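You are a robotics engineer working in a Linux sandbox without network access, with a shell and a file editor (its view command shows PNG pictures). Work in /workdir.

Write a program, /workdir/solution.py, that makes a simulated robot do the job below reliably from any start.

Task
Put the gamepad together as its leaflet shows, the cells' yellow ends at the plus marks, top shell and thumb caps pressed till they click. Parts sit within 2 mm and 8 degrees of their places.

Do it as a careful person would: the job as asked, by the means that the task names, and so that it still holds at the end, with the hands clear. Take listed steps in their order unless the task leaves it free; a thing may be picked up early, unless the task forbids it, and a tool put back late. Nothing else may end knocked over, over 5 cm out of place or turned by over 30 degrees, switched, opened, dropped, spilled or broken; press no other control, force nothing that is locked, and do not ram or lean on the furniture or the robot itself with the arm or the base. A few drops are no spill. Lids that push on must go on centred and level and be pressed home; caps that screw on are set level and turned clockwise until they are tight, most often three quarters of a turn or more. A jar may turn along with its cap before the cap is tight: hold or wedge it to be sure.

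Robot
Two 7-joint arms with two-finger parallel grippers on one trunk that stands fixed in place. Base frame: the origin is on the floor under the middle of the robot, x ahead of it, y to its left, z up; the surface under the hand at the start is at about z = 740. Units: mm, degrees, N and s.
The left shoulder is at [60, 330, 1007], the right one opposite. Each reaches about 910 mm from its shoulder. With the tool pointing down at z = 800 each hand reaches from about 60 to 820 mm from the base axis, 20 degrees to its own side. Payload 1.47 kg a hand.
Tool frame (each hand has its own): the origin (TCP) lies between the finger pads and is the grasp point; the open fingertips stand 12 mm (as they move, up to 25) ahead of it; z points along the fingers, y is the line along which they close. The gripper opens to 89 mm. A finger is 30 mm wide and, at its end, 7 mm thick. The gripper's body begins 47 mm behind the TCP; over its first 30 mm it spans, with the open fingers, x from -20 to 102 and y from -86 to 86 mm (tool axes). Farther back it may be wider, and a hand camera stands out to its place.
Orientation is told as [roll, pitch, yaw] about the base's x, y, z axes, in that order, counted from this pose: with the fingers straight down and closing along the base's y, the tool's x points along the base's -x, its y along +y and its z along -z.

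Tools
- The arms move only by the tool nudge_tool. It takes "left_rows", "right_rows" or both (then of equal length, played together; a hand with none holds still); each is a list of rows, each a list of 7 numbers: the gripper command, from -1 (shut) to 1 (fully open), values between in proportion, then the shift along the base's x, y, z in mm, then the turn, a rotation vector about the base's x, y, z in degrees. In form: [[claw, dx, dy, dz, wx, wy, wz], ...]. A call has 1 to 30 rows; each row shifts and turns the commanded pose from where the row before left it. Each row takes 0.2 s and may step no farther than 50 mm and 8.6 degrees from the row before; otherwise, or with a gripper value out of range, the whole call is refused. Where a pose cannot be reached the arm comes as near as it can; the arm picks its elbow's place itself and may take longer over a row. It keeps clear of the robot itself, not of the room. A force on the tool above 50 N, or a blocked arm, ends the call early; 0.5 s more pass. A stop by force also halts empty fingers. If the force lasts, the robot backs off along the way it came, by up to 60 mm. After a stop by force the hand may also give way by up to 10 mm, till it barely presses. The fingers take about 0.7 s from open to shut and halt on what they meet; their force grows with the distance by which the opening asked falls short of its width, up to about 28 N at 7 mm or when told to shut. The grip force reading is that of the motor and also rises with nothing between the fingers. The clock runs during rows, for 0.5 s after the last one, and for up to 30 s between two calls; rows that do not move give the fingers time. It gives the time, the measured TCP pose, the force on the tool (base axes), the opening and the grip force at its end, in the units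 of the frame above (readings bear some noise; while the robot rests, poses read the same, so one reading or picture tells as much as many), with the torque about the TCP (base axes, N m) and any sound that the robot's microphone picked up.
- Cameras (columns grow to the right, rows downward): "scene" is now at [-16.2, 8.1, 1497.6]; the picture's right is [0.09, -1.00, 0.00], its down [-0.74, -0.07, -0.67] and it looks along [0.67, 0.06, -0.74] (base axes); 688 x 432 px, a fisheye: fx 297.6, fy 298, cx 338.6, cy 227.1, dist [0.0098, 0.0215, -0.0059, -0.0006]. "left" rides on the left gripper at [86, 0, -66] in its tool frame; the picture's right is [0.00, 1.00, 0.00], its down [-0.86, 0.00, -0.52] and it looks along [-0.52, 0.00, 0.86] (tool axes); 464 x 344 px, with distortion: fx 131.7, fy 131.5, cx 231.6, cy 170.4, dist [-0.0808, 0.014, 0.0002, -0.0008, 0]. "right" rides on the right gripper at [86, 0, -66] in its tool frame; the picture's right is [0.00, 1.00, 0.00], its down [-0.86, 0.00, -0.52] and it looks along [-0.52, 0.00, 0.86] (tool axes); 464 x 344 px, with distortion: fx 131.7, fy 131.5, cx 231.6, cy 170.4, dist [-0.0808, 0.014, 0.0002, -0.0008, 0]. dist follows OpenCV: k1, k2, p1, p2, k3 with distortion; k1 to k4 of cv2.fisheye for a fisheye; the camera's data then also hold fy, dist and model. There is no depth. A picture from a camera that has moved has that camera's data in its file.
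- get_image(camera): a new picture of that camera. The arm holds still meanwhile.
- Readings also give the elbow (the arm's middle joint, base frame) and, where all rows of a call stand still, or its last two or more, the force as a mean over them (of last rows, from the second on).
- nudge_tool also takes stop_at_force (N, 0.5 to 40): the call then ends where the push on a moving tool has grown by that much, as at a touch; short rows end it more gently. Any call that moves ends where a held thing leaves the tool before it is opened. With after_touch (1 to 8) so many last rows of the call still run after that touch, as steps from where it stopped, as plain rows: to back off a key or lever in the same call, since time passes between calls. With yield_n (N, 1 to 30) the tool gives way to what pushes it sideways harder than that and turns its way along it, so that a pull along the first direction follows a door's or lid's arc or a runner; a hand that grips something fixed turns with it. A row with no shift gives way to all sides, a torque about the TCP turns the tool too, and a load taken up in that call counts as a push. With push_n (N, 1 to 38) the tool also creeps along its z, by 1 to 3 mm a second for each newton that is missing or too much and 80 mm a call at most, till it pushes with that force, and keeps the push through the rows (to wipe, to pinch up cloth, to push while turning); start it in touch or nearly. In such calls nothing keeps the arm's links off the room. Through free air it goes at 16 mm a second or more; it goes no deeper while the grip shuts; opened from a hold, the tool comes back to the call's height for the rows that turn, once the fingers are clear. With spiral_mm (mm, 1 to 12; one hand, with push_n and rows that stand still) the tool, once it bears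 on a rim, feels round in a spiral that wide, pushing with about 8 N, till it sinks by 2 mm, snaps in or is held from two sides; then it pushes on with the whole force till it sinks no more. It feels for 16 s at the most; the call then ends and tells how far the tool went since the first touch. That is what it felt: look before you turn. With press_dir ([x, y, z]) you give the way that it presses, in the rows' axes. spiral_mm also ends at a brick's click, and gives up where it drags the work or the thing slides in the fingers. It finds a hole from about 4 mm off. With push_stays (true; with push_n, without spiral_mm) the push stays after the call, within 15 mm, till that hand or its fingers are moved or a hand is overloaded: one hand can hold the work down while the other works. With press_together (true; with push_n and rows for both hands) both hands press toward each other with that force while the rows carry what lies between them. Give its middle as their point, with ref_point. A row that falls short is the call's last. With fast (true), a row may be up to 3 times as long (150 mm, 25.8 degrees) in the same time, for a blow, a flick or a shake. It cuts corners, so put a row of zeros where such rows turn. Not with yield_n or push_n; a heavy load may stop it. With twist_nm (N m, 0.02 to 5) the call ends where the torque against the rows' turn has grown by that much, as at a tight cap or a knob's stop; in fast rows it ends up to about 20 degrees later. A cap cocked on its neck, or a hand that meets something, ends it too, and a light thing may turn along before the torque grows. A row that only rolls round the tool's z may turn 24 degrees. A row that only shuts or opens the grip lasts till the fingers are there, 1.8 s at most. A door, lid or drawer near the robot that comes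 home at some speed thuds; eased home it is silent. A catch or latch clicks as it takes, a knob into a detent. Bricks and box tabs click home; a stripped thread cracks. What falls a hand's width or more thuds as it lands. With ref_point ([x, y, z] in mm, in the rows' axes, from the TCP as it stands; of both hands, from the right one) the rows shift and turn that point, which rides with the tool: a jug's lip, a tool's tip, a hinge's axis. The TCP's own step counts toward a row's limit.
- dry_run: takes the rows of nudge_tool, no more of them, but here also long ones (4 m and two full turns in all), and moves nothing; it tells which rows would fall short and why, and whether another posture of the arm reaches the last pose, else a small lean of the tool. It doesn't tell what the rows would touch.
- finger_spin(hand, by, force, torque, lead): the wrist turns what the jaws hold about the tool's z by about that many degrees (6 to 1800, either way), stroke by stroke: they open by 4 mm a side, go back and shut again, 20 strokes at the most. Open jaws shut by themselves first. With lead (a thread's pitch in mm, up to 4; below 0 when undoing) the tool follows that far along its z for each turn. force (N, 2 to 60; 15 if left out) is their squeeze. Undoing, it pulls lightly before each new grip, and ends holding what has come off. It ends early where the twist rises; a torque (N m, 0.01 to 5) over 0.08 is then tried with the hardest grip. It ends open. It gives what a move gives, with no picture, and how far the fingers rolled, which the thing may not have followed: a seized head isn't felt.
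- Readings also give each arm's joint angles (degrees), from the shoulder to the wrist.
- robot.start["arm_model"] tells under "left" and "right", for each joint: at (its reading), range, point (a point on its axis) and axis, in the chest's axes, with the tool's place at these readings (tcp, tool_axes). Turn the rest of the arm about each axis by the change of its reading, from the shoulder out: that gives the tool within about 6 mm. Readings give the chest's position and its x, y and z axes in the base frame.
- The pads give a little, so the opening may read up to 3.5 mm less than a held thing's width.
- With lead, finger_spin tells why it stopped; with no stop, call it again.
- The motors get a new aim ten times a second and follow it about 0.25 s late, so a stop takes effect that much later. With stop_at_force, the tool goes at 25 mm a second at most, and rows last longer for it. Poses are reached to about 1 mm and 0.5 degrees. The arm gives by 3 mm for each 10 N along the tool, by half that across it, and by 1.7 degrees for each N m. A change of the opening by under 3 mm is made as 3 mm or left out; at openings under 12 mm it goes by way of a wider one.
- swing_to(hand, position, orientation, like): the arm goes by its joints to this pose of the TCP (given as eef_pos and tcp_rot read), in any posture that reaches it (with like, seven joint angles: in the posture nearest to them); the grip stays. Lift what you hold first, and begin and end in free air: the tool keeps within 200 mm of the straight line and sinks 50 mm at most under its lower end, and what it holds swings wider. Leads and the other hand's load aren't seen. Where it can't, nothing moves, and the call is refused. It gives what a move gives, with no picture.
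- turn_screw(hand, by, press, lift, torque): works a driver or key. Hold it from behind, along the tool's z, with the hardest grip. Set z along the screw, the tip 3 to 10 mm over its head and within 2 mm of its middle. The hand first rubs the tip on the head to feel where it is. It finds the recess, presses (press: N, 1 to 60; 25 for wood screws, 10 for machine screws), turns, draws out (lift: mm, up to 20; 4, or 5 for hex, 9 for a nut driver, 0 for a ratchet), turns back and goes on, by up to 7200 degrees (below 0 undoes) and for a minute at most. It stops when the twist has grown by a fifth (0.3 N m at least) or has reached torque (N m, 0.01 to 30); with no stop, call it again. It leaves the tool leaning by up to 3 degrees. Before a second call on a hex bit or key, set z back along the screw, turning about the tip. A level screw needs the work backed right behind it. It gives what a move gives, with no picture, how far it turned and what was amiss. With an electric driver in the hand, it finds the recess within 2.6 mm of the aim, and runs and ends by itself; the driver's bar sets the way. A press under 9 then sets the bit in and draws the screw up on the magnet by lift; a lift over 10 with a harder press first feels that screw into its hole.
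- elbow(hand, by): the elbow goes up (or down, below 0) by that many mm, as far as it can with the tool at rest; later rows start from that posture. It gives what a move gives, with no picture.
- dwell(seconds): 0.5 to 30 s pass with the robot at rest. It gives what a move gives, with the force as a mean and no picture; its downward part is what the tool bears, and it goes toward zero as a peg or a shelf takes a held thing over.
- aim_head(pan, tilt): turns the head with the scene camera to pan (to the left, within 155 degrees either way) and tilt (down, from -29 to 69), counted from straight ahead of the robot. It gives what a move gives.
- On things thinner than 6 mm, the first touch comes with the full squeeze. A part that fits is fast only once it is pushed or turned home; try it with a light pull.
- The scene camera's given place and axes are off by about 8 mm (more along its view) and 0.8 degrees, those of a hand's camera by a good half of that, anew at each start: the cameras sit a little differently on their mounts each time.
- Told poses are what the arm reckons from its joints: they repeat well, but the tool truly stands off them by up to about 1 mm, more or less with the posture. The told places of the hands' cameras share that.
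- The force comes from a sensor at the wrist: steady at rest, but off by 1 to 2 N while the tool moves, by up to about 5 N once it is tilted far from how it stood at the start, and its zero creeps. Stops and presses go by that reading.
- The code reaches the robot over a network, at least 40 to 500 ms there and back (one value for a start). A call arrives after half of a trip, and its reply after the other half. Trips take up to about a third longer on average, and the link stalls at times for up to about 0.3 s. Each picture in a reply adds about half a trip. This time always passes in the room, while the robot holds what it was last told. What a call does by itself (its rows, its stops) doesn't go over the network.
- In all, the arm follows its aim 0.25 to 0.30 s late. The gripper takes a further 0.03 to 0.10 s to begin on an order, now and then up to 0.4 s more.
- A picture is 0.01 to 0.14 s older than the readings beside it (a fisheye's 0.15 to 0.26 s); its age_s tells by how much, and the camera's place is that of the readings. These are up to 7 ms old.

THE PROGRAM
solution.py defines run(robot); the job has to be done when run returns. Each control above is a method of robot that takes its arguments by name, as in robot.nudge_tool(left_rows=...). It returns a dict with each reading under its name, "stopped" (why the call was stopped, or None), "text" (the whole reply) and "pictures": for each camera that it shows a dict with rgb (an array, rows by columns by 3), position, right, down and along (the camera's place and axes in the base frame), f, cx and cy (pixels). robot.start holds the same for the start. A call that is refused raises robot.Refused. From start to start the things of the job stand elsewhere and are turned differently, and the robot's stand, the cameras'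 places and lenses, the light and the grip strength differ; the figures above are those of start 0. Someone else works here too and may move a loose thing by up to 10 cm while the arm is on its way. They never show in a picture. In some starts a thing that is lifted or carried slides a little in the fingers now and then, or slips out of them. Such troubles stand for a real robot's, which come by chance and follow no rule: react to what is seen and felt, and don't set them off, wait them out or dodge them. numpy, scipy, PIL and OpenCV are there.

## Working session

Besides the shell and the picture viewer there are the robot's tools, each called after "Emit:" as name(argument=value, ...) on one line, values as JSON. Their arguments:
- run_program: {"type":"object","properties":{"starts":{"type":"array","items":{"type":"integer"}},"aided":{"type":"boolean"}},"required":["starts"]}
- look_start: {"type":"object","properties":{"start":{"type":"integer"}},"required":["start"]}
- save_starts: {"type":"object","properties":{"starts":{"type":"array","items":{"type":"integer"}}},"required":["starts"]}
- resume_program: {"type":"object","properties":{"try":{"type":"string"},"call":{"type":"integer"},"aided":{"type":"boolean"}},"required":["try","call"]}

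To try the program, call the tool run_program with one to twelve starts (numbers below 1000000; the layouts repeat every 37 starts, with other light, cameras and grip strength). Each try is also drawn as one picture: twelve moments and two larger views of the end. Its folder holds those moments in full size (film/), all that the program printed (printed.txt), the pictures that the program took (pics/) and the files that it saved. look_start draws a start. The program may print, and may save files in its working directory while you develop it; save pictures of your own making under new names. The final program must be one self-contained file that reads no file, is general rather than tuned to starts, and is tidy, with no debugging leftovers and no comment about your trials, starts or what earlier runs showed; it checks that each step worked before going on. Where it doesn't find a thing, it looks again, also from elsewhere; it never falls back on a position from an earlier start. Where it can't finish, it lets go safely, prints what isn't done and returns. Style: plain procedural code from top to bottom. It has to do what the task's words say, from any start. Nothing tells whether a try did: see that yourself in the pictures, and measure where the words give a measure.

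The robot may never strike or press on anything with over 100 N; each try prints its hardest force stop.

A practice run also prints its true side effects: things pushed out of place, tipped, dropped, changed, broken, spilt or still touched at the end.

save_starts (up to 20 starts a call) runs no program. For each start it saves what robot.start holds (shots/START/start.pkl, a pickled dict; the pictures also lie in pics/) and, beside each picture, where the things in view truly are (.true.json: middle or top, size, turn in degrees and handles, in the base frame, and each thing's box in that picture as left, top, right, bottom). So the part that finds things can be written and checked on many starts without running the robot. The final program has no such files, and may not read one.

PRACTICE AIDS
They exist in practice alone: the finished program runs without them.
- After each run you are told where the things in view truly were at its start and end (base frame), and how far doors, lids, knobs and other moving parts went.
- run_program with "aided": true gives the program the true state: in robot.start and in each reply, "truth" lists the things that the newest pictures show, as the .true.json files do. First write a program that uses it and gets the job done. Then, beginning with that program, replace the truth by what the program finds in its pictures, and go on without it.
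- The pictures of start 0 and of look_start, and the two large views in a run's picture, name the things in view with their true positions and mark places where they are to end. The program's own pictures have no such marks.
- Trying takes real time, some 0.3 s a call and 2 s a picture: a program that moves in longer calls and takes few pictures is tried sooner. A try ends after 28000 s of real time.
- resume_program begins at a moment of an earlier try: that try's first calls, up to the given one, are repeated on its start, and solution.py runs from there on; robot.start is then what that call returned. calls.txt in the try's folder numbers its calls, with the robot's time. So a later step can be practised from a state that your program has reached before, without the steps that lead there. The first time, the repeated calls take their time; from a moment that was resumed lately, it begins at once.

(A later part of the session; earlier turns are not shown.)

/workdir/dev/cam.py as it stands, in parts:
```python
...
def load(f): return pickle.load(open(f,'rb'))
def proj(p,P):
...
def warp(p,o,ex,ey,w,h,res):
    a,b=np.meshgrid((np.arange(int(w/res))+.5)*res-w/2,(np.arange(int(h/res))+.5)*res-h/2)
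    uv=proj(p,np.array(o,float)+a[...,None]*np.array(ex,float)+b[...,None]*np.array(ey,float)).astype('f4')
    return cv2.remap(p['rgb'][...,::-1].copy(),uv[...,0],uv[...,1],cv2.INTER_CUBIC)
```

View /workdir/dev/a.png

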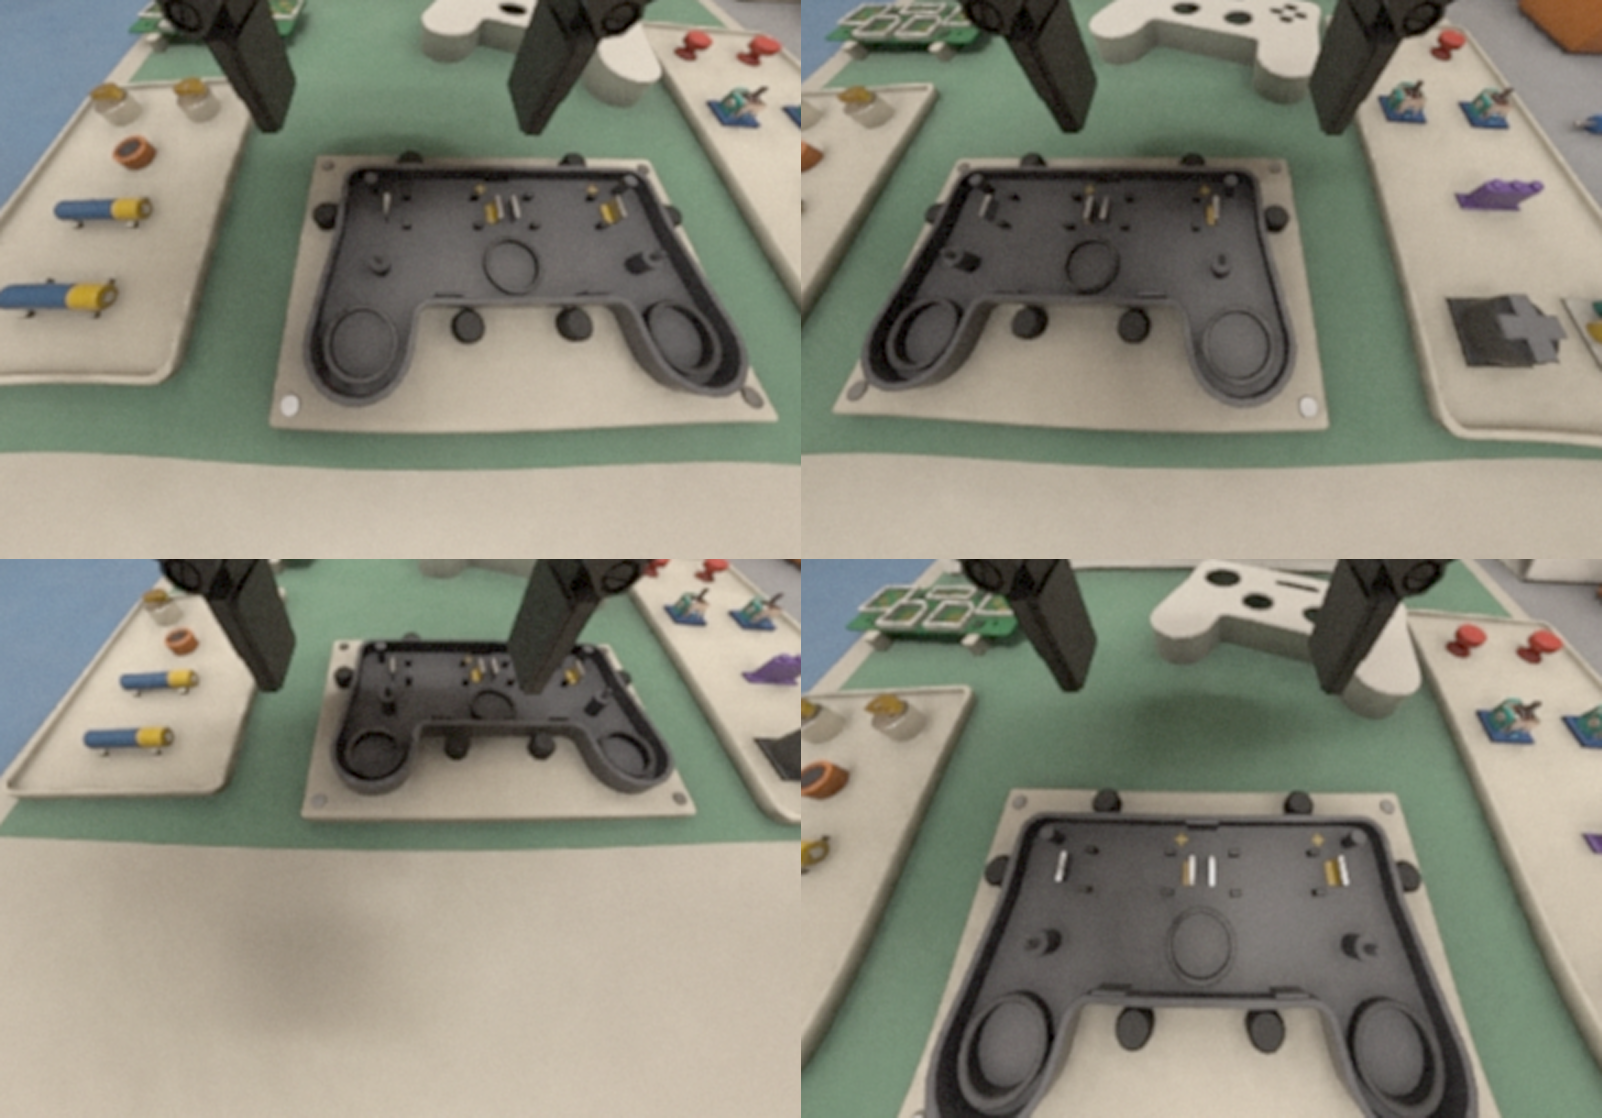

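View /workdir/dev/b.png

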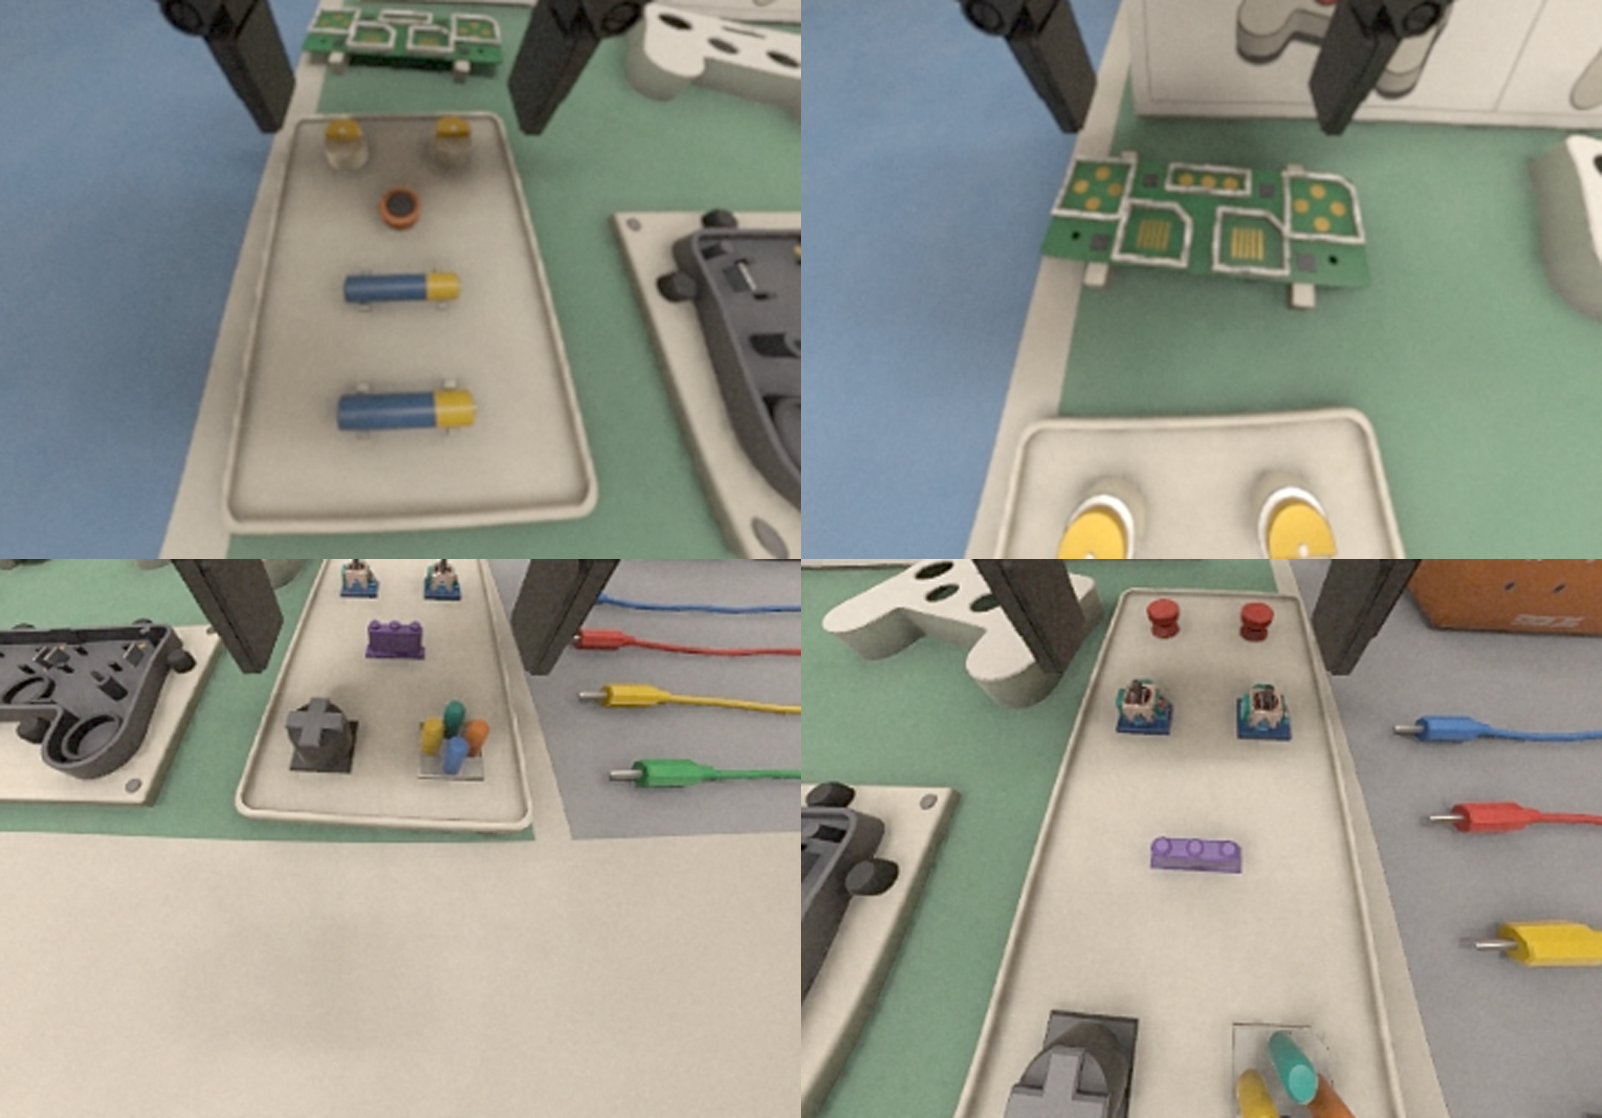

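```bash
cd /workdir; cat > dev/stats2.py <<'E'
import json,pickle,numpy as np
rel={}
for s in range(37):
    o={}
    for c in ('scene','left','right'):
        d=json.load(open(f'shots/{s}/pics/000_{c}.true.json'))
        k=[k for k in d if isinstance(d[k],list)][0]
        for x in d[k]:
            o.setdefault(x['name'],{})[tuple(x['centre'])]=x
    def dist(n,sy): return [round(np.hypot(c[0]-60,c[1]-sy)) for c in o.get(n,{})]
    st=pickle.load(open(f'shots/{s}/start.pkl','rb'))
    print(s,'LS',list(o.get('lower shell',[]))[:1],'board',dist('gamepad board',330),'top',dist('top shell',330),dist('top shell',-330),[x['yaw'] for x in o['top shell'].values()],'cap',dist('red thumb cap',-330),'mot',dist('rumble motor',330), np.round(st['left_joint angles']).astype(int),np.round(st['right_joint angles']).astype(int))
    for ref,ns in (('speaker',['rumble motor','battery cell','inner parts tray']),('menu key strip',['plug-in stick module','direction pad','button pad','red thumb cap']),('gamepad board',['board rest'])):
        if ref not in o: continue
        r=list(o[ref].values())[0];a=np.radians(r['yaw']);R=np.array([[np.cos(a),np.sin(a)],[-np.sin(a),np.cos(a)]])
        for n in ns:
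            for x in o.get(n,{}).values():
                v=R@(np.array(x['centre'][:2])-r['centre'][:2])
                rel.setdefault((n,round(v[0]/25),round(v[1]/36)),[]).append([*v,x['yaw']-r['yaw']])
    al={n:list(v.values())[0]['size'] for n,v in o.items()}
    rel.setdefault('names',{}).update(al)
for k,v in rel.items():
    if k!='names': print(k,len(v),np.mean(v,0).round(1),np.std(v,0).round(1))
print(rel['names'])
E
python3 dev/stats2.py | cut -c1-200
```

```text
0 LS [(530.0, -70.0, 758.0)] board [693] top [749] [678] [-110.0] cap [637, 630] mot [591, 611] [  27   -4    3  119    0   65 -150] [  75  -43  -41  121  -26   93 -139]
1 LS [] board [726] top [783] [725] [-109.0] cap [712, 706] mot [617, 637] [  40  -12  -14  121   -3   71 -152] [ -83   34  104  109  -34   82 -151]
2 LS [(530.0, -20.0, 758.0)] board [670] top [700] [692] [-102.0] cap [668, 662] mot [568, 589] [  39  -12  -14  126   -3   66 -153] [  76  -39  -43  124  -26   87 -139]
3 LS [] board [733] top [738] [719] [-86.0] cap [685, 669] mot [617, 638] [  40  -14  -14  115   -3   79 -153] [  81  -30  -50  127  -23   75 -139]
4 LS [] board [761] top [789] [774] [-87.0] cap [729, 720] mot [670, 682] [-37   8  -3 100   0  72 140] [ 101  -39  -60  109  -33   93 -134]
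5 LS [] board [754] top [809] [686] [76.0] cap [] mot [668, 667] [  33  -10    7  107    1   82 -141] [-61 -39  42 126  25  85 152]
6 LS [(580.0, -70.0, 758.0)] board [750] top [798] [716] [31.0] cap [685, 678] mot [660, 676] [  40  -11  -13  119   -2   72 -152] [  76  -40  -42  120  -26   92 -139]
7 LS [] board [785] top [828] [773] [-100.0] cap [718, 709] mot [679, 693] [-40 -15   3 113   1  82 144] [-104  -27   88  107   28   76  156]
8 LS [(530.0, -70.0, 758.0)] board [690] top [732] [670] [-86.0] cap [637, 635] mot [573, 603] [  28   -4    2  108    0   75 -149] [  78  -36  -44  122  -24   86 -139]
9 LS [] board [730] top [783] [757] [-90.0] cap [709, 700] mot [614, 638] [ 124  -38  -94  100  -39   79 -142] [ -68   26   89  109  -28   72 -150]
10 LS [(530.0, 30.0, 758.0)] board [656] top [691] [702] [102.0] cap [683, 668] mot [567, 567] [  69  -12  -43  113   -9   76 -151] [  86  -21  -51  114  -17   80 -140]
11 LS [] board [681] top [730] [731] [-82.0] cap [690, 674] mot [587, 575] [  71  -24  -48  118  -18   78 -151] [  83  -17  -50  118  -14   74 -142]
12 LS [] board [659] top [700] [707] [163.0] cap [635, 625] mot [539, 549] [  38  -18  -16  127   -5   71 -155] [  80  -32  -48  126  -24   78 -138]
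13 LS [(580.0, -20.0, 758.0)] board [733] top [767] [740] [12.0] cap [660] mot [626, 624] [  40  -14  -13  114   -3   79 -153] [  59  -25  -21  119   -9   84 -139]
14 LS [(580.0, 30.0, 758.0)] board [726] top [754] [765] [-65.0] cap [704] mot [603, 608] [  37  -22  -15  120   -6   81 -156] [-52 -15   8 112   2  83 136]
15 LS [(580.0, 30.0, 758.0)] board [719] top [743] [756] [-94.0] cap [] mot [637, 650] [  38  -19  -15  121   -5   78 -155] [  82  -29  -48  118  -21   83 -139]
16 LS [(580.0, -70.0, 758.0)] board [741] top [773] [718] [157.0] cap [] mot [639, 644] [  60  -20  -21  116   -7   83 -139] [  75  -40  -43  126  -26   87 -139]
17 LS [(530.0, 80.0, 758.0)] board [653] top [685] [759] [-89.0] cap [696, 672] mot [542, 543] [  69  -26  -38  115  -16   86 -145] [-24   8 -14  94   2  79 142]
18 LS [(580.0, -20.0, 758.0)] board [699] top [760] [733] [-169.0] cap [720] mot [595, 609] [  41   -7  -12  117   -2   70 -150] [  76  -38  -43  122  -25   87 -139]
19 LS [(580.0, 80.0, 758.0)] board [699] top [680] [775] [-89.0] cap [691] mot [579, 591] [  38  -22  -16  128   -6   74 -156] [  62  -24  -23  121   -9   81 -138]
20 LS [(530.0, -20.0, 758.0)] board [668] top [712] [716] [98.0] cap [650, 639] mot [561, 579] [  39   -6  -19  120   -2   66 -159] [  84  -25  -49  114  -19   83 -140]
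21 LS [] board [771] top [792] [783] [-89.0] cap [735, 721] mot [670, 676] [  93  -27  -68  118  -26   74 -145] [ -70   25   95  111  -26   73 -146]
22 LS [] board [722] top [794] [764] [-83.0] cap [] mot [585, 611] [  44  -17   -7  118   -2   79 -142] [  96  -42  -57  116  -34   90 -133]
23 LS [(530.0, 30.0, 758.0)] board [668] top [707] [753] [88.0] cap [699, 688] mot [560, 578] [  40  -12  -13  118   -3   73 -152] [  83  -18  -50  118  -15   74 -142]
24 LS [] board [726] top [783] [757] [-90.0] cap [722, 708] mot [641, 652] [ 106  -31  -77  116  -31   74 -139] [  79  -33  -48  127  -25   77 -138]
25 LS [] board [774] top [845] [754] [-91.0] cap [721, 719] mot [668, 682] [  48  -11  -20  114   -4   76 -150] [  63  -40  -46  129  -28   83 -151]
26 LS [] board [646] top [712] [723] [-88.0] cap [] mot [553, 562] [  54  -23  -27  116  -10   84 -151] [  80  -31  -46  117  -22   86 -139]
27 LS [(530.0, -70.0, 758.0)] board [671] top [748] [680] [131.0] cap [635, 631] mot [586, 588] [  27   -6    2  116    0   70 -151] [  75  -41  -42  122  -26   91 -139]
28 LS [(580.0, -70.0, 758.0)] board [732] top [778] [719] [-106.0] cap [691, 688] mot [621, 635] [  28   -4    3  113    0   71 -149] [  74  -44  -40  122  -26   94 -139]
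29 LS [(530.0, -70.0, 758.0)] board [682] top [738] [683] [0.0] cap [] mot [555, 566] [  44  -17   -7  118   -2   79 -142] [  76  -39  -45  127  -26   84 -138]
30 LS [] board [670] top [684] [734] [-157.0] cap [705, 686] mot [578, 577] [  66  -26  -44  116  -18   84 -154] [  22   -1    4  108    0   73 -154]
31 LS [] board [699] top [727] [749] [-115.0] cap [701, 681] mot [604, 608] [  40  -15  -14  120   -4   75 -153] [  78  -36  -47  126  -26   81 -138]
32 LS [] board [663] top [766] [692] [-90.0] cap [638, 637] mot [587, 602] [  44  -17   -6  117   -2   80 -142] [  62  -34  -46  123  -24   83 -156]
33 LS [(580.0, -20.0, 758.0)] board [712] top [775] [737] [173.0] cap [728] mot [583, 605] [  32   -7   -3  115    0   72 -151] [  84  -26  -50  118  -20   80 -139]
34 LS [] board [704] top [740] [773] [171.0] cap [] mot [588, 598] [  53  -25  -27  118  -11   85 -151] [  83  -26  -48  115  -20   84 -140]
35 LS [] board [714] top [766] [707] [-99.0] cap [669, 661] mot [612, 617] [  61  -20  -22  118   -7   81 -138] [  71  -34  -56  128  -29   75 -151]
36 LS [] board [673] top [733] [745] [-61.0] cap [711, 696] mot [586, 580] [  61  -24  -23  119   -9   83 -138] [-39   8  -4 102   0  70 137]
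('rumble motor', -1, 1) 34 [-26.   34.1   0. ] [0.5 0.4 0. ]
('rumble motor', 1, 1) 34 [26.1 34.   0. ] [0.4 0.4 0. ]
('battery cell', 0, -1) 34 [  0. -34.   0.] [0.4 0.4 0. ]
('battery cell', 0, -2) 34 [ -0.  -74.1   0. ] [0.6 0.4 0. ]
('inner parts tray', 0, -1) 21 [  0.1 -21.9   0. ] [0.4 0.4 0. ]
('plug-in stick module', -1, 2) 37 [-27.  62.   0.] [0.5 0.5 0. ]
('plug-in stick module', 1, 2) 37 [27.  62.1  0. ] [0.5 0.5 0. ]
('direction pad', -1, -2) 37 [-26.9 -60.1   0. ] [0.4 0.4 0. ]
('button pad', 1, -2) 37 [ 27.1 -59.9   0. ] [0.5 0.5 0. ]
('red thumb cap', -1, 3) 10 [-26.4 125.6   0. ] [0.8 0.3 0. ]
('red thumb cap', 1, 4) 18 [ 25.8 126.4   0. ] [0.7 0.3 0. ]
('red thumb cap', -1, 4) 16 [-25.9 126.4   0. ] [0.8 0.2 0. ]
('red thumb cap', 1, 3) 11 [ 26.  125.6   0. ] [0.9 0.3 0. ]
{'rumble motor': [20.0, 20.0, 20.0], 'battery cell': [44.0, 10.0, 10.0], 'speaker': [18.0, 18.0, 10.0], 'gamepad board': [131.0, 49.0, 7.0], 'plug-in stick module': [24.0, 21.0, 24.0], 'direction pad'
```

```bash
cd /workdir; cat > dev/base.py <<'E'
import numpy as np, cv2, pickle, os, time
from scipy.spatial.transform import Rotation as Rot
R0=np.diag([-1.,1,-1])
S={}
SIDE={'left':1,'right':-1}
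def rpy(r): return Rot.from_euler('xyz',r,degrees=True)
def pose(h):
    r=S['last']; return np.array(r[h+'_eef_pos'],float), rpy(r[h+'_tcp_rot'])
def call(name,**k):
    r=getattr(S['robot'],name)(**k)
    if 'left_eef_pos' in r: S['last']=r
    if r.get('truth'): S['truth']=r['truth']
    return r
def wrap(a): return (a+180)%360-180
def stretch(h,p,rot):
    z=rpy(rot).as_matrix()@R0[:,2]
    v=np.array(p)-246.7*z-[60,330*SIDE[h],1007];a=v@z
    return np.hypot(a,np.linalg.norm(v-a*z)-76)
def bearing(h,p): return np.degrees(np.arctan2(p[1]-330*SIDE[h],p[0]-60))
def move(h,p,rot=None,g=None,step=40,astep=8,**k):
    if g is not None: S[h]=g
    p0,r0=pose(h)
    e0=np.array(S['last'][h+'_tcp_rot'],float)
    e1=e0.copy() if rot is None else np.array(rot,float)
    dy=wrap(e1[2]-e0[2])
    j7=S['last'][h+'_joint angles'][6]+SIDE[h]*(dy-(bearing(h,p)-bearing(h,p0)))
    if abs(j7)>180: dy-=360*np.sign(j7)*SIDE[h]
    e1[2]=e0[2]+dy
    d=np.array(p,float)-p0
    n=int(max(1,np.ceil(np.linalg.norm(d)/step),np.ceil(np.linalg.norm(e1-e0)/astep)))
    Rs=[rpy(e0+(e1-e0)*i/n) for i in range(n+1)]
    rows=[[S[h],*(d/n),*(Rs[i+1]*Rs[i].inv()).as_rotvec(degrees=True)] for i in range(n)]
    for i in range(0,n,30):
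        r=call('nudge_tool',**{h+'_rows':[list(map(float,x)) for x in rows[i:i+30]]},**k)
        if r['stopped']: print('stopped',r['stopped']); break
    return r
def init(robot):
    S['robot']=robot;S['last']=robot.start;S['left']=S['right']=1.;S['truth']=robot.start.get('truth')
def T(name,i=0):
    return [t for t in S['truth'] if t['name']==name][i]
def shot(h,tag):
    r=call('get_image',camera=h)
    p=r['pictures'][h]
    pickle.dump(dict(pic=p,hand=h,pos=S['last'].get(h+'_eef_pos'),rot=S['last'].get(h+'_tcp_rot'),truth=r.get('truth'),w=S['last'].get(h+'_grip_width')),open(f'x_{tag}.pkl','wb'))
    return p
def camat(h,c,rot):
    R=rpy(rot).as_matrix()@R0
    return move(h,np.array(c)-R@np.array([86,0,-66.]),rot)
E
cat dev/base.py > solution.py; cat >> solution.py <<'E'
def run(robot):
    init(robot)
    tr=list(S['truth'])
    def P(n,i=0,dx=0,dy=0):
        t=[t for t in tr if t['name']==n][i];a=np.radians(t['yaw'])
        return np.array(t['centre'])+[dx*np.cos(a)-dy*np.sin(a),dx*np.sin(a)+dy*np.cos(a),0]
    move('right',[400,-400,1000],[0,0,0])
    r=call('dry_run',left_rows=[[1,500,0,-200,0,0,0],[1,0,0,0,0,0,-90]]);print(r)
    def tour(h,pts,yaws,tag,pitches=((-24,18),)):
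        k=0
        for yw in yaws:
            move(h,[480,SIDE[h]*60-20,860],[0,0,yw])
            for pit,al in pitches:
                rot=[0,pit,yw];R=rpy(rot).as_matrix()@R0
                tip=min((R@np.array([x,0,12]))[2] for x in(-15,15))
                for p in pts:
                    cz=774-tip+(R@np.array([86,0,-66.]))[2]
                    a=np.radians(yw);d=(cz-p[2])*np.tan(np.radians(al))
                    c=np.array([p[0]-d*np.cos(a),p[1]-d*np.sin(a),cz])
                    tcp=c-R@np.array([86,0,-66.])
                    if stretch(h,tcp,rot)>640 or tcp[0]>735: print('skip',tag,yw,p);continue
                    cur=pose(h)[0]
                    if abs(S['last'][h+'_tcp_rot'][1]-pit)>3 or cur[2]>830: move(h,tcp+[0,0,25],rot)
                    r=move(h,tcp,rot)
                    e=np.linalg.norm(np.array(r[h+'_eef_pos'])-tcp)
                    if e>3: print('miss',tag,k,e,r[h+'_joint angles'])
                    shot(h,f'{tag}{k:02d}');k+=1
            move(h,pose(h)[0]+[0,0,50])
    L=[P('lower shell',0,x,y) for x,y in((-50,-20),(0,5),(50,-20),(45,25),(-45,25))]
    tour('left',L,(10,90,180,265),'ls',((-22,22),))
    tour('left',[P('lower shell')],(10,60,120,180,240),'lw',((0,25),(10,5)))
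    A=[P('battery cell',0),P('speaker'),P('rumble motor',0),P('gamepad board',0,-35),P('gamepad board',0,35)]
    tour('left',A,(15,95,185,270),'tl',((-22,22),(0,15)))
    move('left',[450,300,1000],[0,0,0])
    B=[P('direction pad'),P('button pad'),P('menu key strip'),P('plug-in stick module',0,0,0),P('menu key strip',0,0,126),P('top shell',0,35,10),P('top shell',0,-35,10)]
    tour('right',B,(-10,-90,-180,-265),'tr',((-22,25),(0,10)))
    move('right',[400,-200,850],[0,0,0])
    for w in (88,70,55,35,24,18,10,0):
        move('right',[400,-200,775],[0,0,0],g=w/44.5-1)
        r=move('right',[400,-200,745],step=3,stop_at_force=3)
        print(w,r['right_eef_pos'],r['right_grip_width'],r['right_wrist_force'],r['right_grasp_force'])
        r=move('right',[400,-200,775]);shot('right',f'fing{w:02d}')
    print(r['text'])
    move('right',[450,-300,1000],[0,0,0])
E
```

```text
(no output)
```

Emit:
run_program(starts=[2], aided=true)

```text
start 2: the program ran to its end; ended at 417 s after 329 calls; force stops 0; side effects: none; picture: runs/006_start2/film.png
truly, at the start (base frame, mm): rumble motor middle [618.0, 226.0, 754.0], turned -78.0 degrees; battery cell middle [556.0, 187.0, 749.0], turned -78.0 degrees; rumble motor middle [628.0, 176.0, 754.0], turned -78.0 degrees; battery cell middle [517.0, 178.0, 749.0], turned -78.0 degrees; speaker middle [590.0, 194.0, 749.0], turned -78.0 degrees; gamepad board middle [712.0, 176.0, 755.0], turned -90.0 degrees; plug-in stick module middle [645.0, -174.0, 756.0], turned -85.0 degrees; plug-in stick module middle [649.0, -228.0, 756.0], turned -85.0 degrees; direction pad middle [523.0, -184.0, 754.0], turned -85.0 degrees; button pad middle [527.0, -238.0, 755.0], turned -85.0 degrees; menu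 key strip middle [585.0, -206.0, 754.0], turned -85.0 degrees; top shell middle [673.0, -9.0, 751.0], turned -102.0 degrees; red thumb cap middle [709.0, -170.0, 751.0], turned -85.0 degrees; red thumb cap middle [713.0, -222.0, 751.0], turned -85.0 degrees; inner parts tray middle [568.0, 189.0, 744.0], turned -78.0 degrees; lower shell middle [530.0, -20.0, 758.0], turned -90.0 degrees
truly, at the end (base frame, mm): rumble motor middle [618.0, 226.0, 754.0], turned -78.0 degrees; battery cell middle [556.0, 187.0, 749.0], turned -78.0 degrees; rumble motor middle [628.0, 176.0, 754.0], turned -78.0 degrees; battery cell middle [517.0, 178.0, 749.0], turned -78.0 degrees; speaker middle [590.0, 194.0, 749.0], turned -78.0 degrees; gamepad board middle [712.0, 176.0, 755.0], turned -90.0 degrees; plug-in stick module middle [645.0, -174.0, 756.0], turned -85.0 degrees; plug-in stick module middle [649.0, -228.0, 756.0], turned -85.0 degrees; direction pad middle [523.0, -184.0, 754.0], turned -85.0 degrees; button pad middle [527.0, -238.0, 755.0], turned -85.0 degrees; menu key strip middle [585.0, -206.0, 754.0], turned -85.0 degrees; top shell middle [673.0, -9.0, 751.0], turned -102.0 degrees; red thumb cap middle [709.0, -170.0, 751.0], turned -85.0 degrees; red thumb cap middle [713.0, -222.0, 751.0], turned -85.0 degrees; green plug middle [491.0, -325.0, 746.0], turned -180.0 degrees; yellow plug middle [534.0, -325.0, 746.0], turned -180.0 degrees
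as much as was asked; the commanded pose now lies on the row's line, as far along as the tool got
88 [400.5, -199.6, 752.4] 88.4 [-0.9, -0.7, 2.1] 1.0
stopped stopped in row 8 (right hand): the force on the tool changed by as much as was asked; the commanded pose now lies on the row's line, as far along as the tool got
70 [400.2, -200.0, 758.7] 70.3 [-0.4, -0.4, 1.4] 0.2
stopped stopped in row 7 (right hand): the force on the tool changed by as much as was asked; the commanded pose now lies on the row's line, as far along as the tool got
55 [400.5, -199.6, 762.1] 55.2 [-0.4, -0.3, 1.4] 0.1
stopped stopped in row 5 (right hand): the force on the tool changed by as much as was asked; the commanded pose now lies on the row's line, as far along as the tool got
35 [399.6, -200.3, 764.5] 35.3 [-0.6, -0.2, 1.3] 0.4
stopped stopped in row 6 (right hand): the force on the tool changed by as much as was asked; the commanded pose now lies on the row's line, as far along as the tool got
24 [399.5, -200.4, 765.0] 24.4 [-0.3, -0.3, 1.1] 0.0
stopped stopped in row 6 (right hand): the force on the tool changed by as much as was asked; the commanded pose now lies on the row's line, as far along as the tool got
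18 [400.4, -200.1, 765.3] 18.5 [-0.4, 0.0, 1.1] 0.3
stopped stopped in row 5 (right hand): the force on the tool changed by as much as was asked; the commanded pose now lies on the row's line, as far along as the tool got
10 [400.6, -200.0, 765.1] 10.5 [-0.4, -0.2, 1.4] 0.1
stopped stopped in row 6 (right hand): the force on the tool changed by as much as was asked; the commanded pose now lies on the row's line, as far along as the tool got
0 [399.6, -199.3, 764.4] 0.0 [-0.4, 0.2, 1.1] 20.6
time_s: 413.9
left_eef_pos: [449.8, 299.2, 1000.0]
left_tcp_rot: [0.2, 0.1, -0.2]
left_wrist_force: [0.3, 0.1, 0.3]
left_wrist_torque: [-0.01, 0.05, 0.01]
left_grip_width: 88.8
left_grasp_force: 0.0
left_joint angles: [112.4, 36.7, -121.5, 126.2, 31.3, 77.2, 157.1]
left_elbow: [42.9, 172.0, 1257.9]
right_eef_pos: [399.6, -200.9, 775.3]
right_tcp_rot: [0.0, -0.2, 0.0]
right_wrist_force: [-0.4, -0.1, 0.5]
right_wrist_torque: [0.02, -0.05, 0.0]
right_grip_width: 0.0
right_grasp_force: 20.1
right_joint angles: [111.2, -91.0, -87.1, 143.6, -88.4, 92.5, -105.2]
right_elbow: [215.0, -583.9, 1003.9]
right joints allow a turn about the tool's z of: [280.0, -70.0]
chest position: [0.1, -0.1, 1006.9]
chest axes: [[1.0, 0.0, 0.0], [0.0, 1.0, 0.0], [0.0, 0.0, 1.0]]
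head pan, tilt: [0.4, 51.1]
```

```bash
cd /workdir; grep -v '^stopped' runs/006_start2/printed.txt | head -30 | cut -c1-600; ls runs/006_start2/*.pkl | wc -l; cd dev; cat > sh2.py <<'E'
from cam import *
import sys,glob
def g(f,sc,y0=90,x0=60):
    im=load(f)['pic']['rgb'][::-1,::-1,::-1][y0:,x0:-x0]
    im=(255*(im/255.)**0.65).astype('u1')
    im=cv2.resize(im,None,fx=sc,fy=sc,interpolation=cv2.INTER_CUBIC)
    cv2.putText(im,f.split('/')[-1][2:-4],(3,14),0,0.5,(0,0,255),1)
    return im
sc=float(sys.argv[1]);nc=int(sys.argv[2])
T=[g(f,sc) for f in sys.argv[3:]]
while len(T)%nc: T.append(T[0]*0)
cv2.imwrite('a.png',np.vstack([np.hstack(T[i:i+nc]) for i in range(0,len(T),nc)]))
E
python3 sh2.py 2.3 2 ../runs/006_start2/x_ls{03,06,08,11}.pkl
```

```text
{'stopped': None, 'text': 'left hand would fall short: row 1, 2 (row 1: the arm is stretched; short by 192.0 mm and 0.0 degrees; no clear posture reaches the last pose from here)', 'left hand would fall short': 'row 1, 2 (row 1: the arm is stretched; short by 192.0 mm and 0.0 degrees; no clear posture reaches the last pose from here)', 'truth': [{'name': 'rumble motor', 'centre': [618.0, 226.0, 754.0], 'size': [20.0, 20.0, 20.0], 'yaw': -78.0, 'tilt': 0, 'foot_top_z': [744.0, 764.0]}, {'name': 'battery cell', 'centre': [556.0, 187.0, 749.0], 'size': [44.0, 10.0, 10.0], 'yaw': -78.0, 'tilt': 0,
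skip tl 15 [712. 211. 755.]
skip tl 15 [712. 141. 755.]
skip tl 15 [712. 211. 755.]
skip tl 15 [712. 141. 755.]
skip tr -10 [ 710.52053196 -195.01837641  754.        ]
skip tr -10 [675.50456683 -45.31428293 751.        ]
skip tr -10 [690.05838519  23.15604912 751.        ]
skip tr -10 [ 710.52053196 -195.01837641  754.        ]
skip tr -10 [675.50456683 -45.31428293 751.        ]
skip tr -10 [690.05838519  23.15604912 751.        ]
skip tr -90 [690.05838519  23.15604912 751.        ]
miss tr 26 5.2336318952423255 [175.7, -87.3, -89.0, 50.2, -72.3, 107.5, 48.9]
skip tr -180 [690.05838519  23.15604912 751.        ]
miss tr 40 35.3025462230234 [175.8, -90.1, -91.0, 54.9, -74.0, 73.8, 133.5]
miss tr 46 48.335933704281835 [175.5, -87.4, -89.9, 55.6, -88.2, 91.6, 136.1]
skip tr -265 [690.05838519  23.15604912 751.        ]
88 [400.5, -199.6, 752.4] 88.4 [-0.9, -0.7, 2.1] 1.0
70 [400.2, -200.0, 758.7] 70.3 [-0.4, -0.4, 1.4] 0.2
55 [400.5, -199.6, 762.1] 55.2 [-0.4, -0.3, 1.4] 0.1
35 [399.6, -200.3, 764.5] 35.3 [-0.6, -0.2, 1.3] 0.4
24 [399.5, -200.4, 765.0] 24.4 [-0.3, -0.3, 1.1] 0.0
18 [400.4, -200.1, 765.3] 18.5 [-0.4, 0.0, 1.1] 0.3
10 [400.6, -200.0, 765.1] 10.5 [-0.4, -0.2, 1.4] 0.1
0 [399.6, -199.3, 764.4] 0.0 [-0.4, 0.2, 1.1] 20.6
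time_s: 413.9
left_eef_pos: [449.8, 299.2, 1000.0]
left_tcp_rot: [0.2, 0.1, -0.2]
left_wrist_force: [0.3, 0.1, 0.3]
left_wrist_torque: [-0.01, 0.05, 0.01]
121
```

View /workdir/dev/a.png

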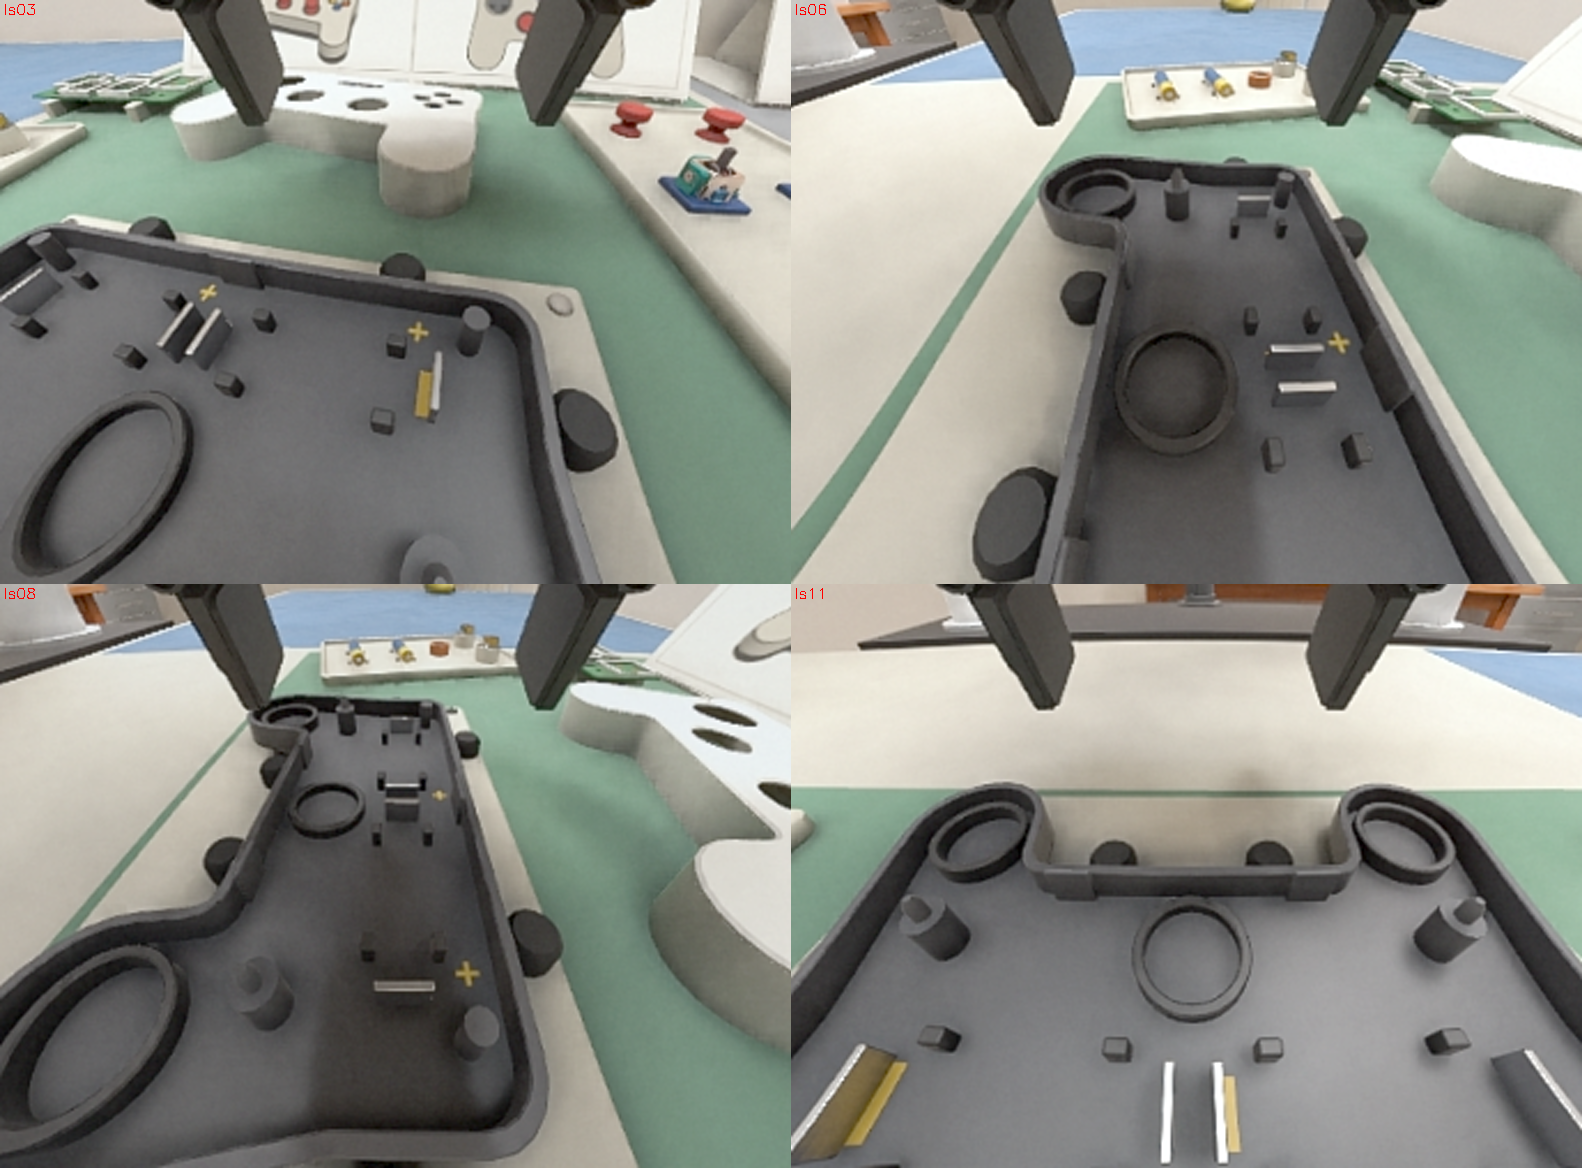

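```bash
cd /workdir/dev; python3 - <<'E'
from cam import *
import glob
# crops centred on a named thing
def crops(name,idx,pat,n,half=26,sz=260):
    out=[]
    for f in sorted(glob.glob(pat)):
        d=load(f);p=d['pic']
        ts=[t for t in load('../runs/006_start2/x_lw00.pkl')['truth']+d['truth'] if t['name']==name]
        if not ts: continue
        cs=sorted({tuple(t['centre']) for t in ts});c=np.array(cs[min(idx,len(cs)-1)])
        v=c-p['position'];dist=np.linalg.norm(v);v/=dist
        if v@p['along']<0.6: continue
        uv=proj(p,c)
        if not(25<uv[0]<440 and 15<uv[1]<185): continue
        ex=np.cross(v,[0,0,1]);ex/=np.linalg.norm(ex);ey=np.cross(v,ex)
        im=warp(p,c,ex,ey,2*half,2*half,2*half/sz)[:sz,:sz];im=cv2.resize(im,(sz,sz))
        im=(255*(im/255.)**0.65).astype('u1')
        cv2.putText(im,f[-8:-4]+' %d az%d'%(dist,np.degrees(np.arctan2(v[1],v[0]))),(3,12),0,0.4,(0,0,255),1)
        out.append((dist,im))
    out.sort(key=lambda x:x[0]);out=[o[1] for o in out[:n]]
    while len(out)<n: out.append(out[0]*0)
    return np.hstack(out)
R='../runs/006_start2/x_t*.pkl'
cv2.imwrite('a.png',np.vstack([crops(n,0,R,6,h) for n,h in (('plug-in stick module',22),('direction pad',23),('button pad',23),('menu key strip',22),('red thumb cap',16))]))
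cv2.imwrite('b.png',np.vstack([crops(n,0,R,6,h) for n,h in (('rumble motor',18),('speaker',15),('battery cell',28))]))
E
python3 sh2.py 2.3 2 ../runs/006_start2/x_tl{09,10,19,20}.pkl; cp a.png c.png; python3 - <<'E'
E
```

```text
(no output)
```

View /workdir/dev/b.png

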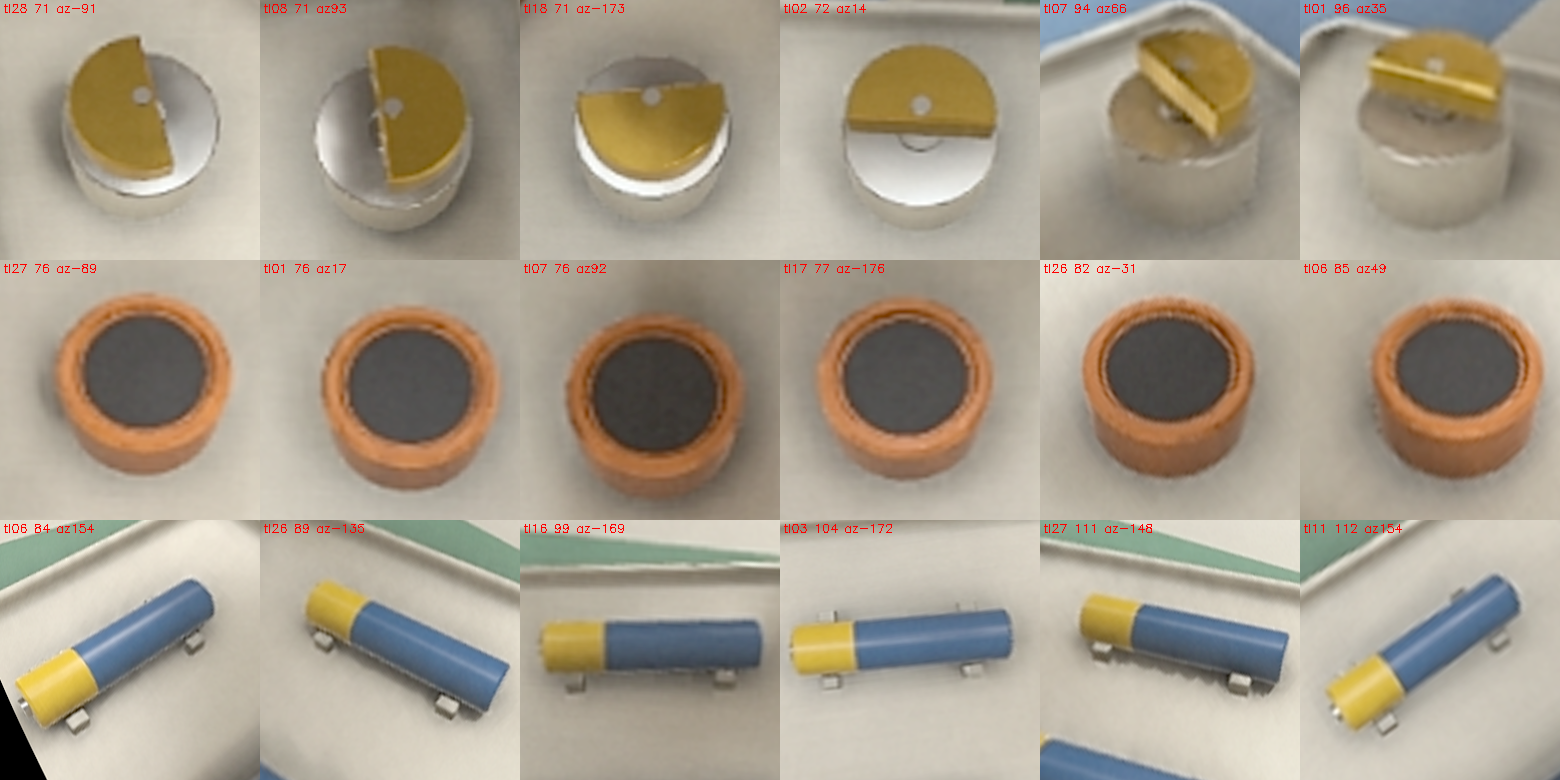

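View /workdir/dev/c.png

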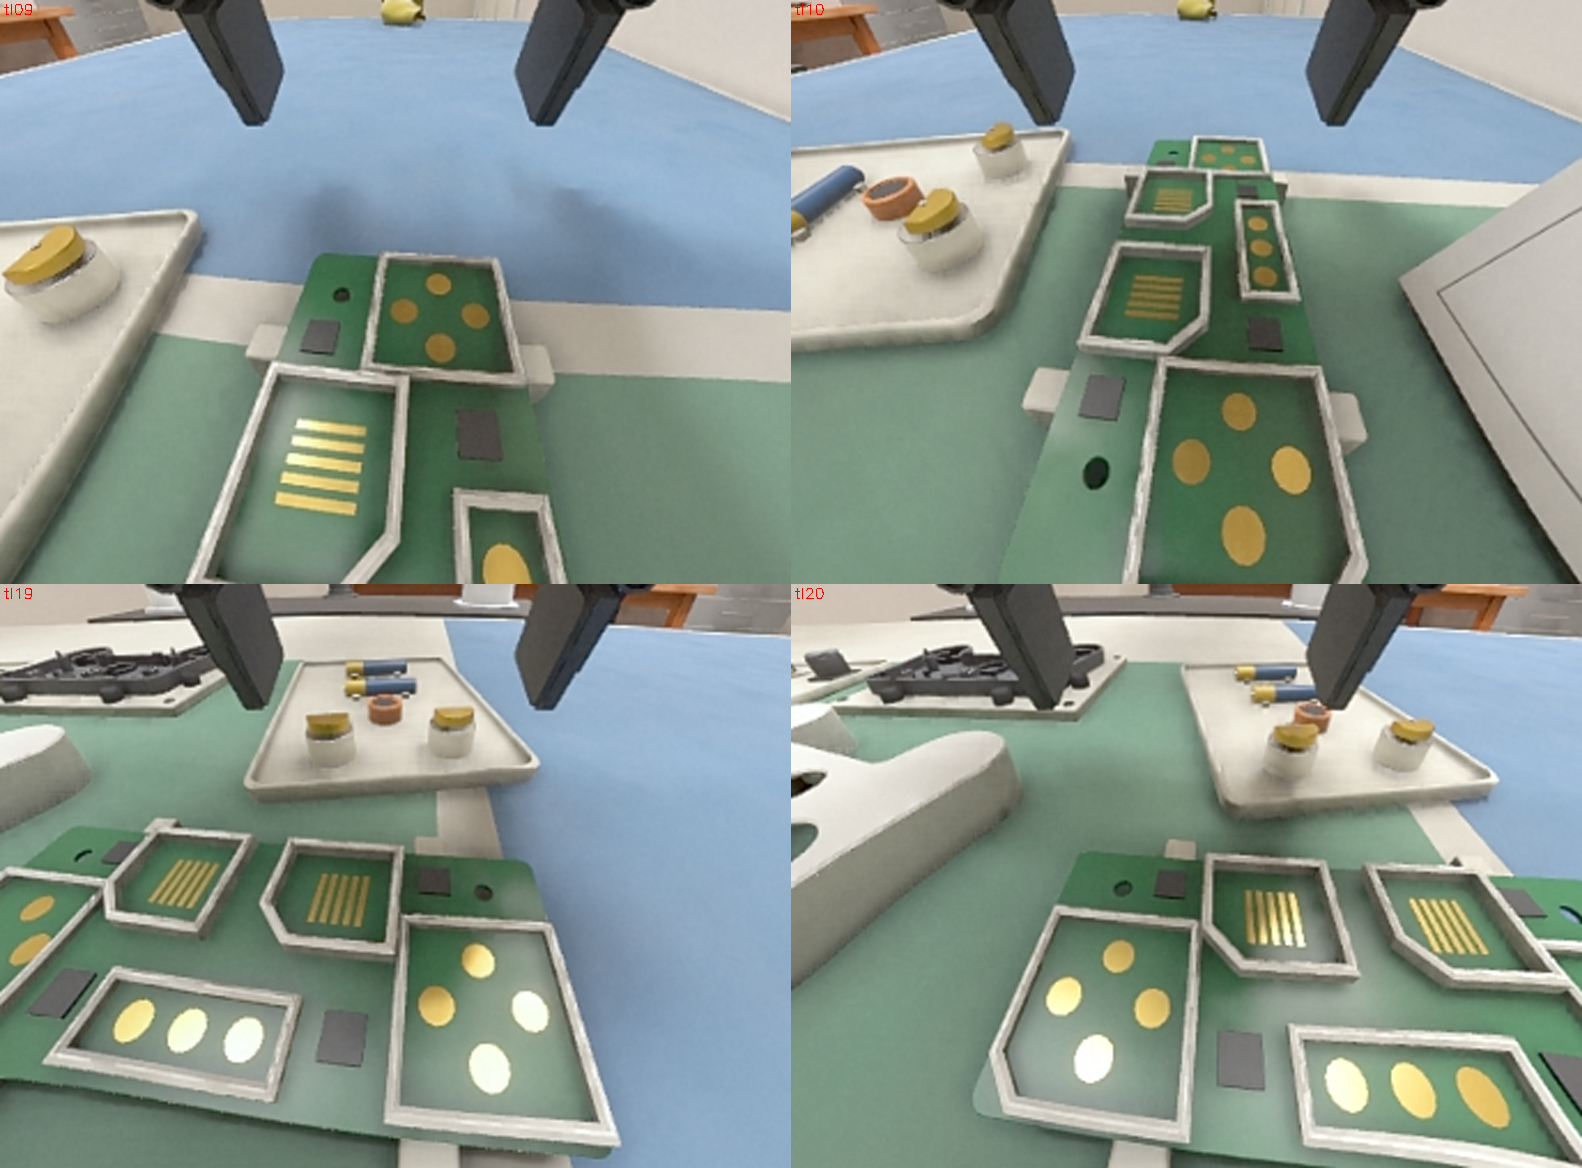

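```bash
cd /workdir/dev; cat > crops.py <<'E'
from cam import *
import glob
def crops(c,pat,n,half=26,sz=260):
    out=[];c=np.array(c,float)
    for f in sorted(glob.glob(pat)):
        d=load(f);p=d['pic']
        v=c-p['position'];dist=np.linalg.norm(v);v/=dist
        if v@p['along']<0.6: continue
        uv=proj(p,c)
        if not(25<uv[0]<440 and 15<uv[1]<185): continue
        ex=np.cross(v,[0,0,1]);ex/=np.linalg.norm(ex);ey=np.cross(v,ex)
        im=warp(p,c,ex,ey,2*half,2*half,2*half/sz)[:sz,:sz];im=cv2.resize(im,(sz,sz))
        im=(255*(im/255.)**0.65).astype('u1')
        cv2.putText(im,f[-8:-4]+' %d az%d'%(dist,np.degrees(np.arctan2(v[1],v[0]))),(3,12),0,0.4,(0,0,255),1)
        out.append((dist,im))
    out.sort(key=lambda x:x[0]);out=[o[1] for o in out[:n]]
    while len(out)<n: out.append(out[0]*0)
    return np.hstack(out)
if __name__=='__main__':
    R='../runs/006_start2/x_t*.pkl'
    cv2.imwrite('a.png',np.vstack([crops(n,R,6,h) for n,h in (((645,-174,756),22),((523,-184,754),23),((527,-238,755),23),((585,-206,754),22),((709,-170,751),16))]))
E
python3 crops.py
```

```text
(no output)
```

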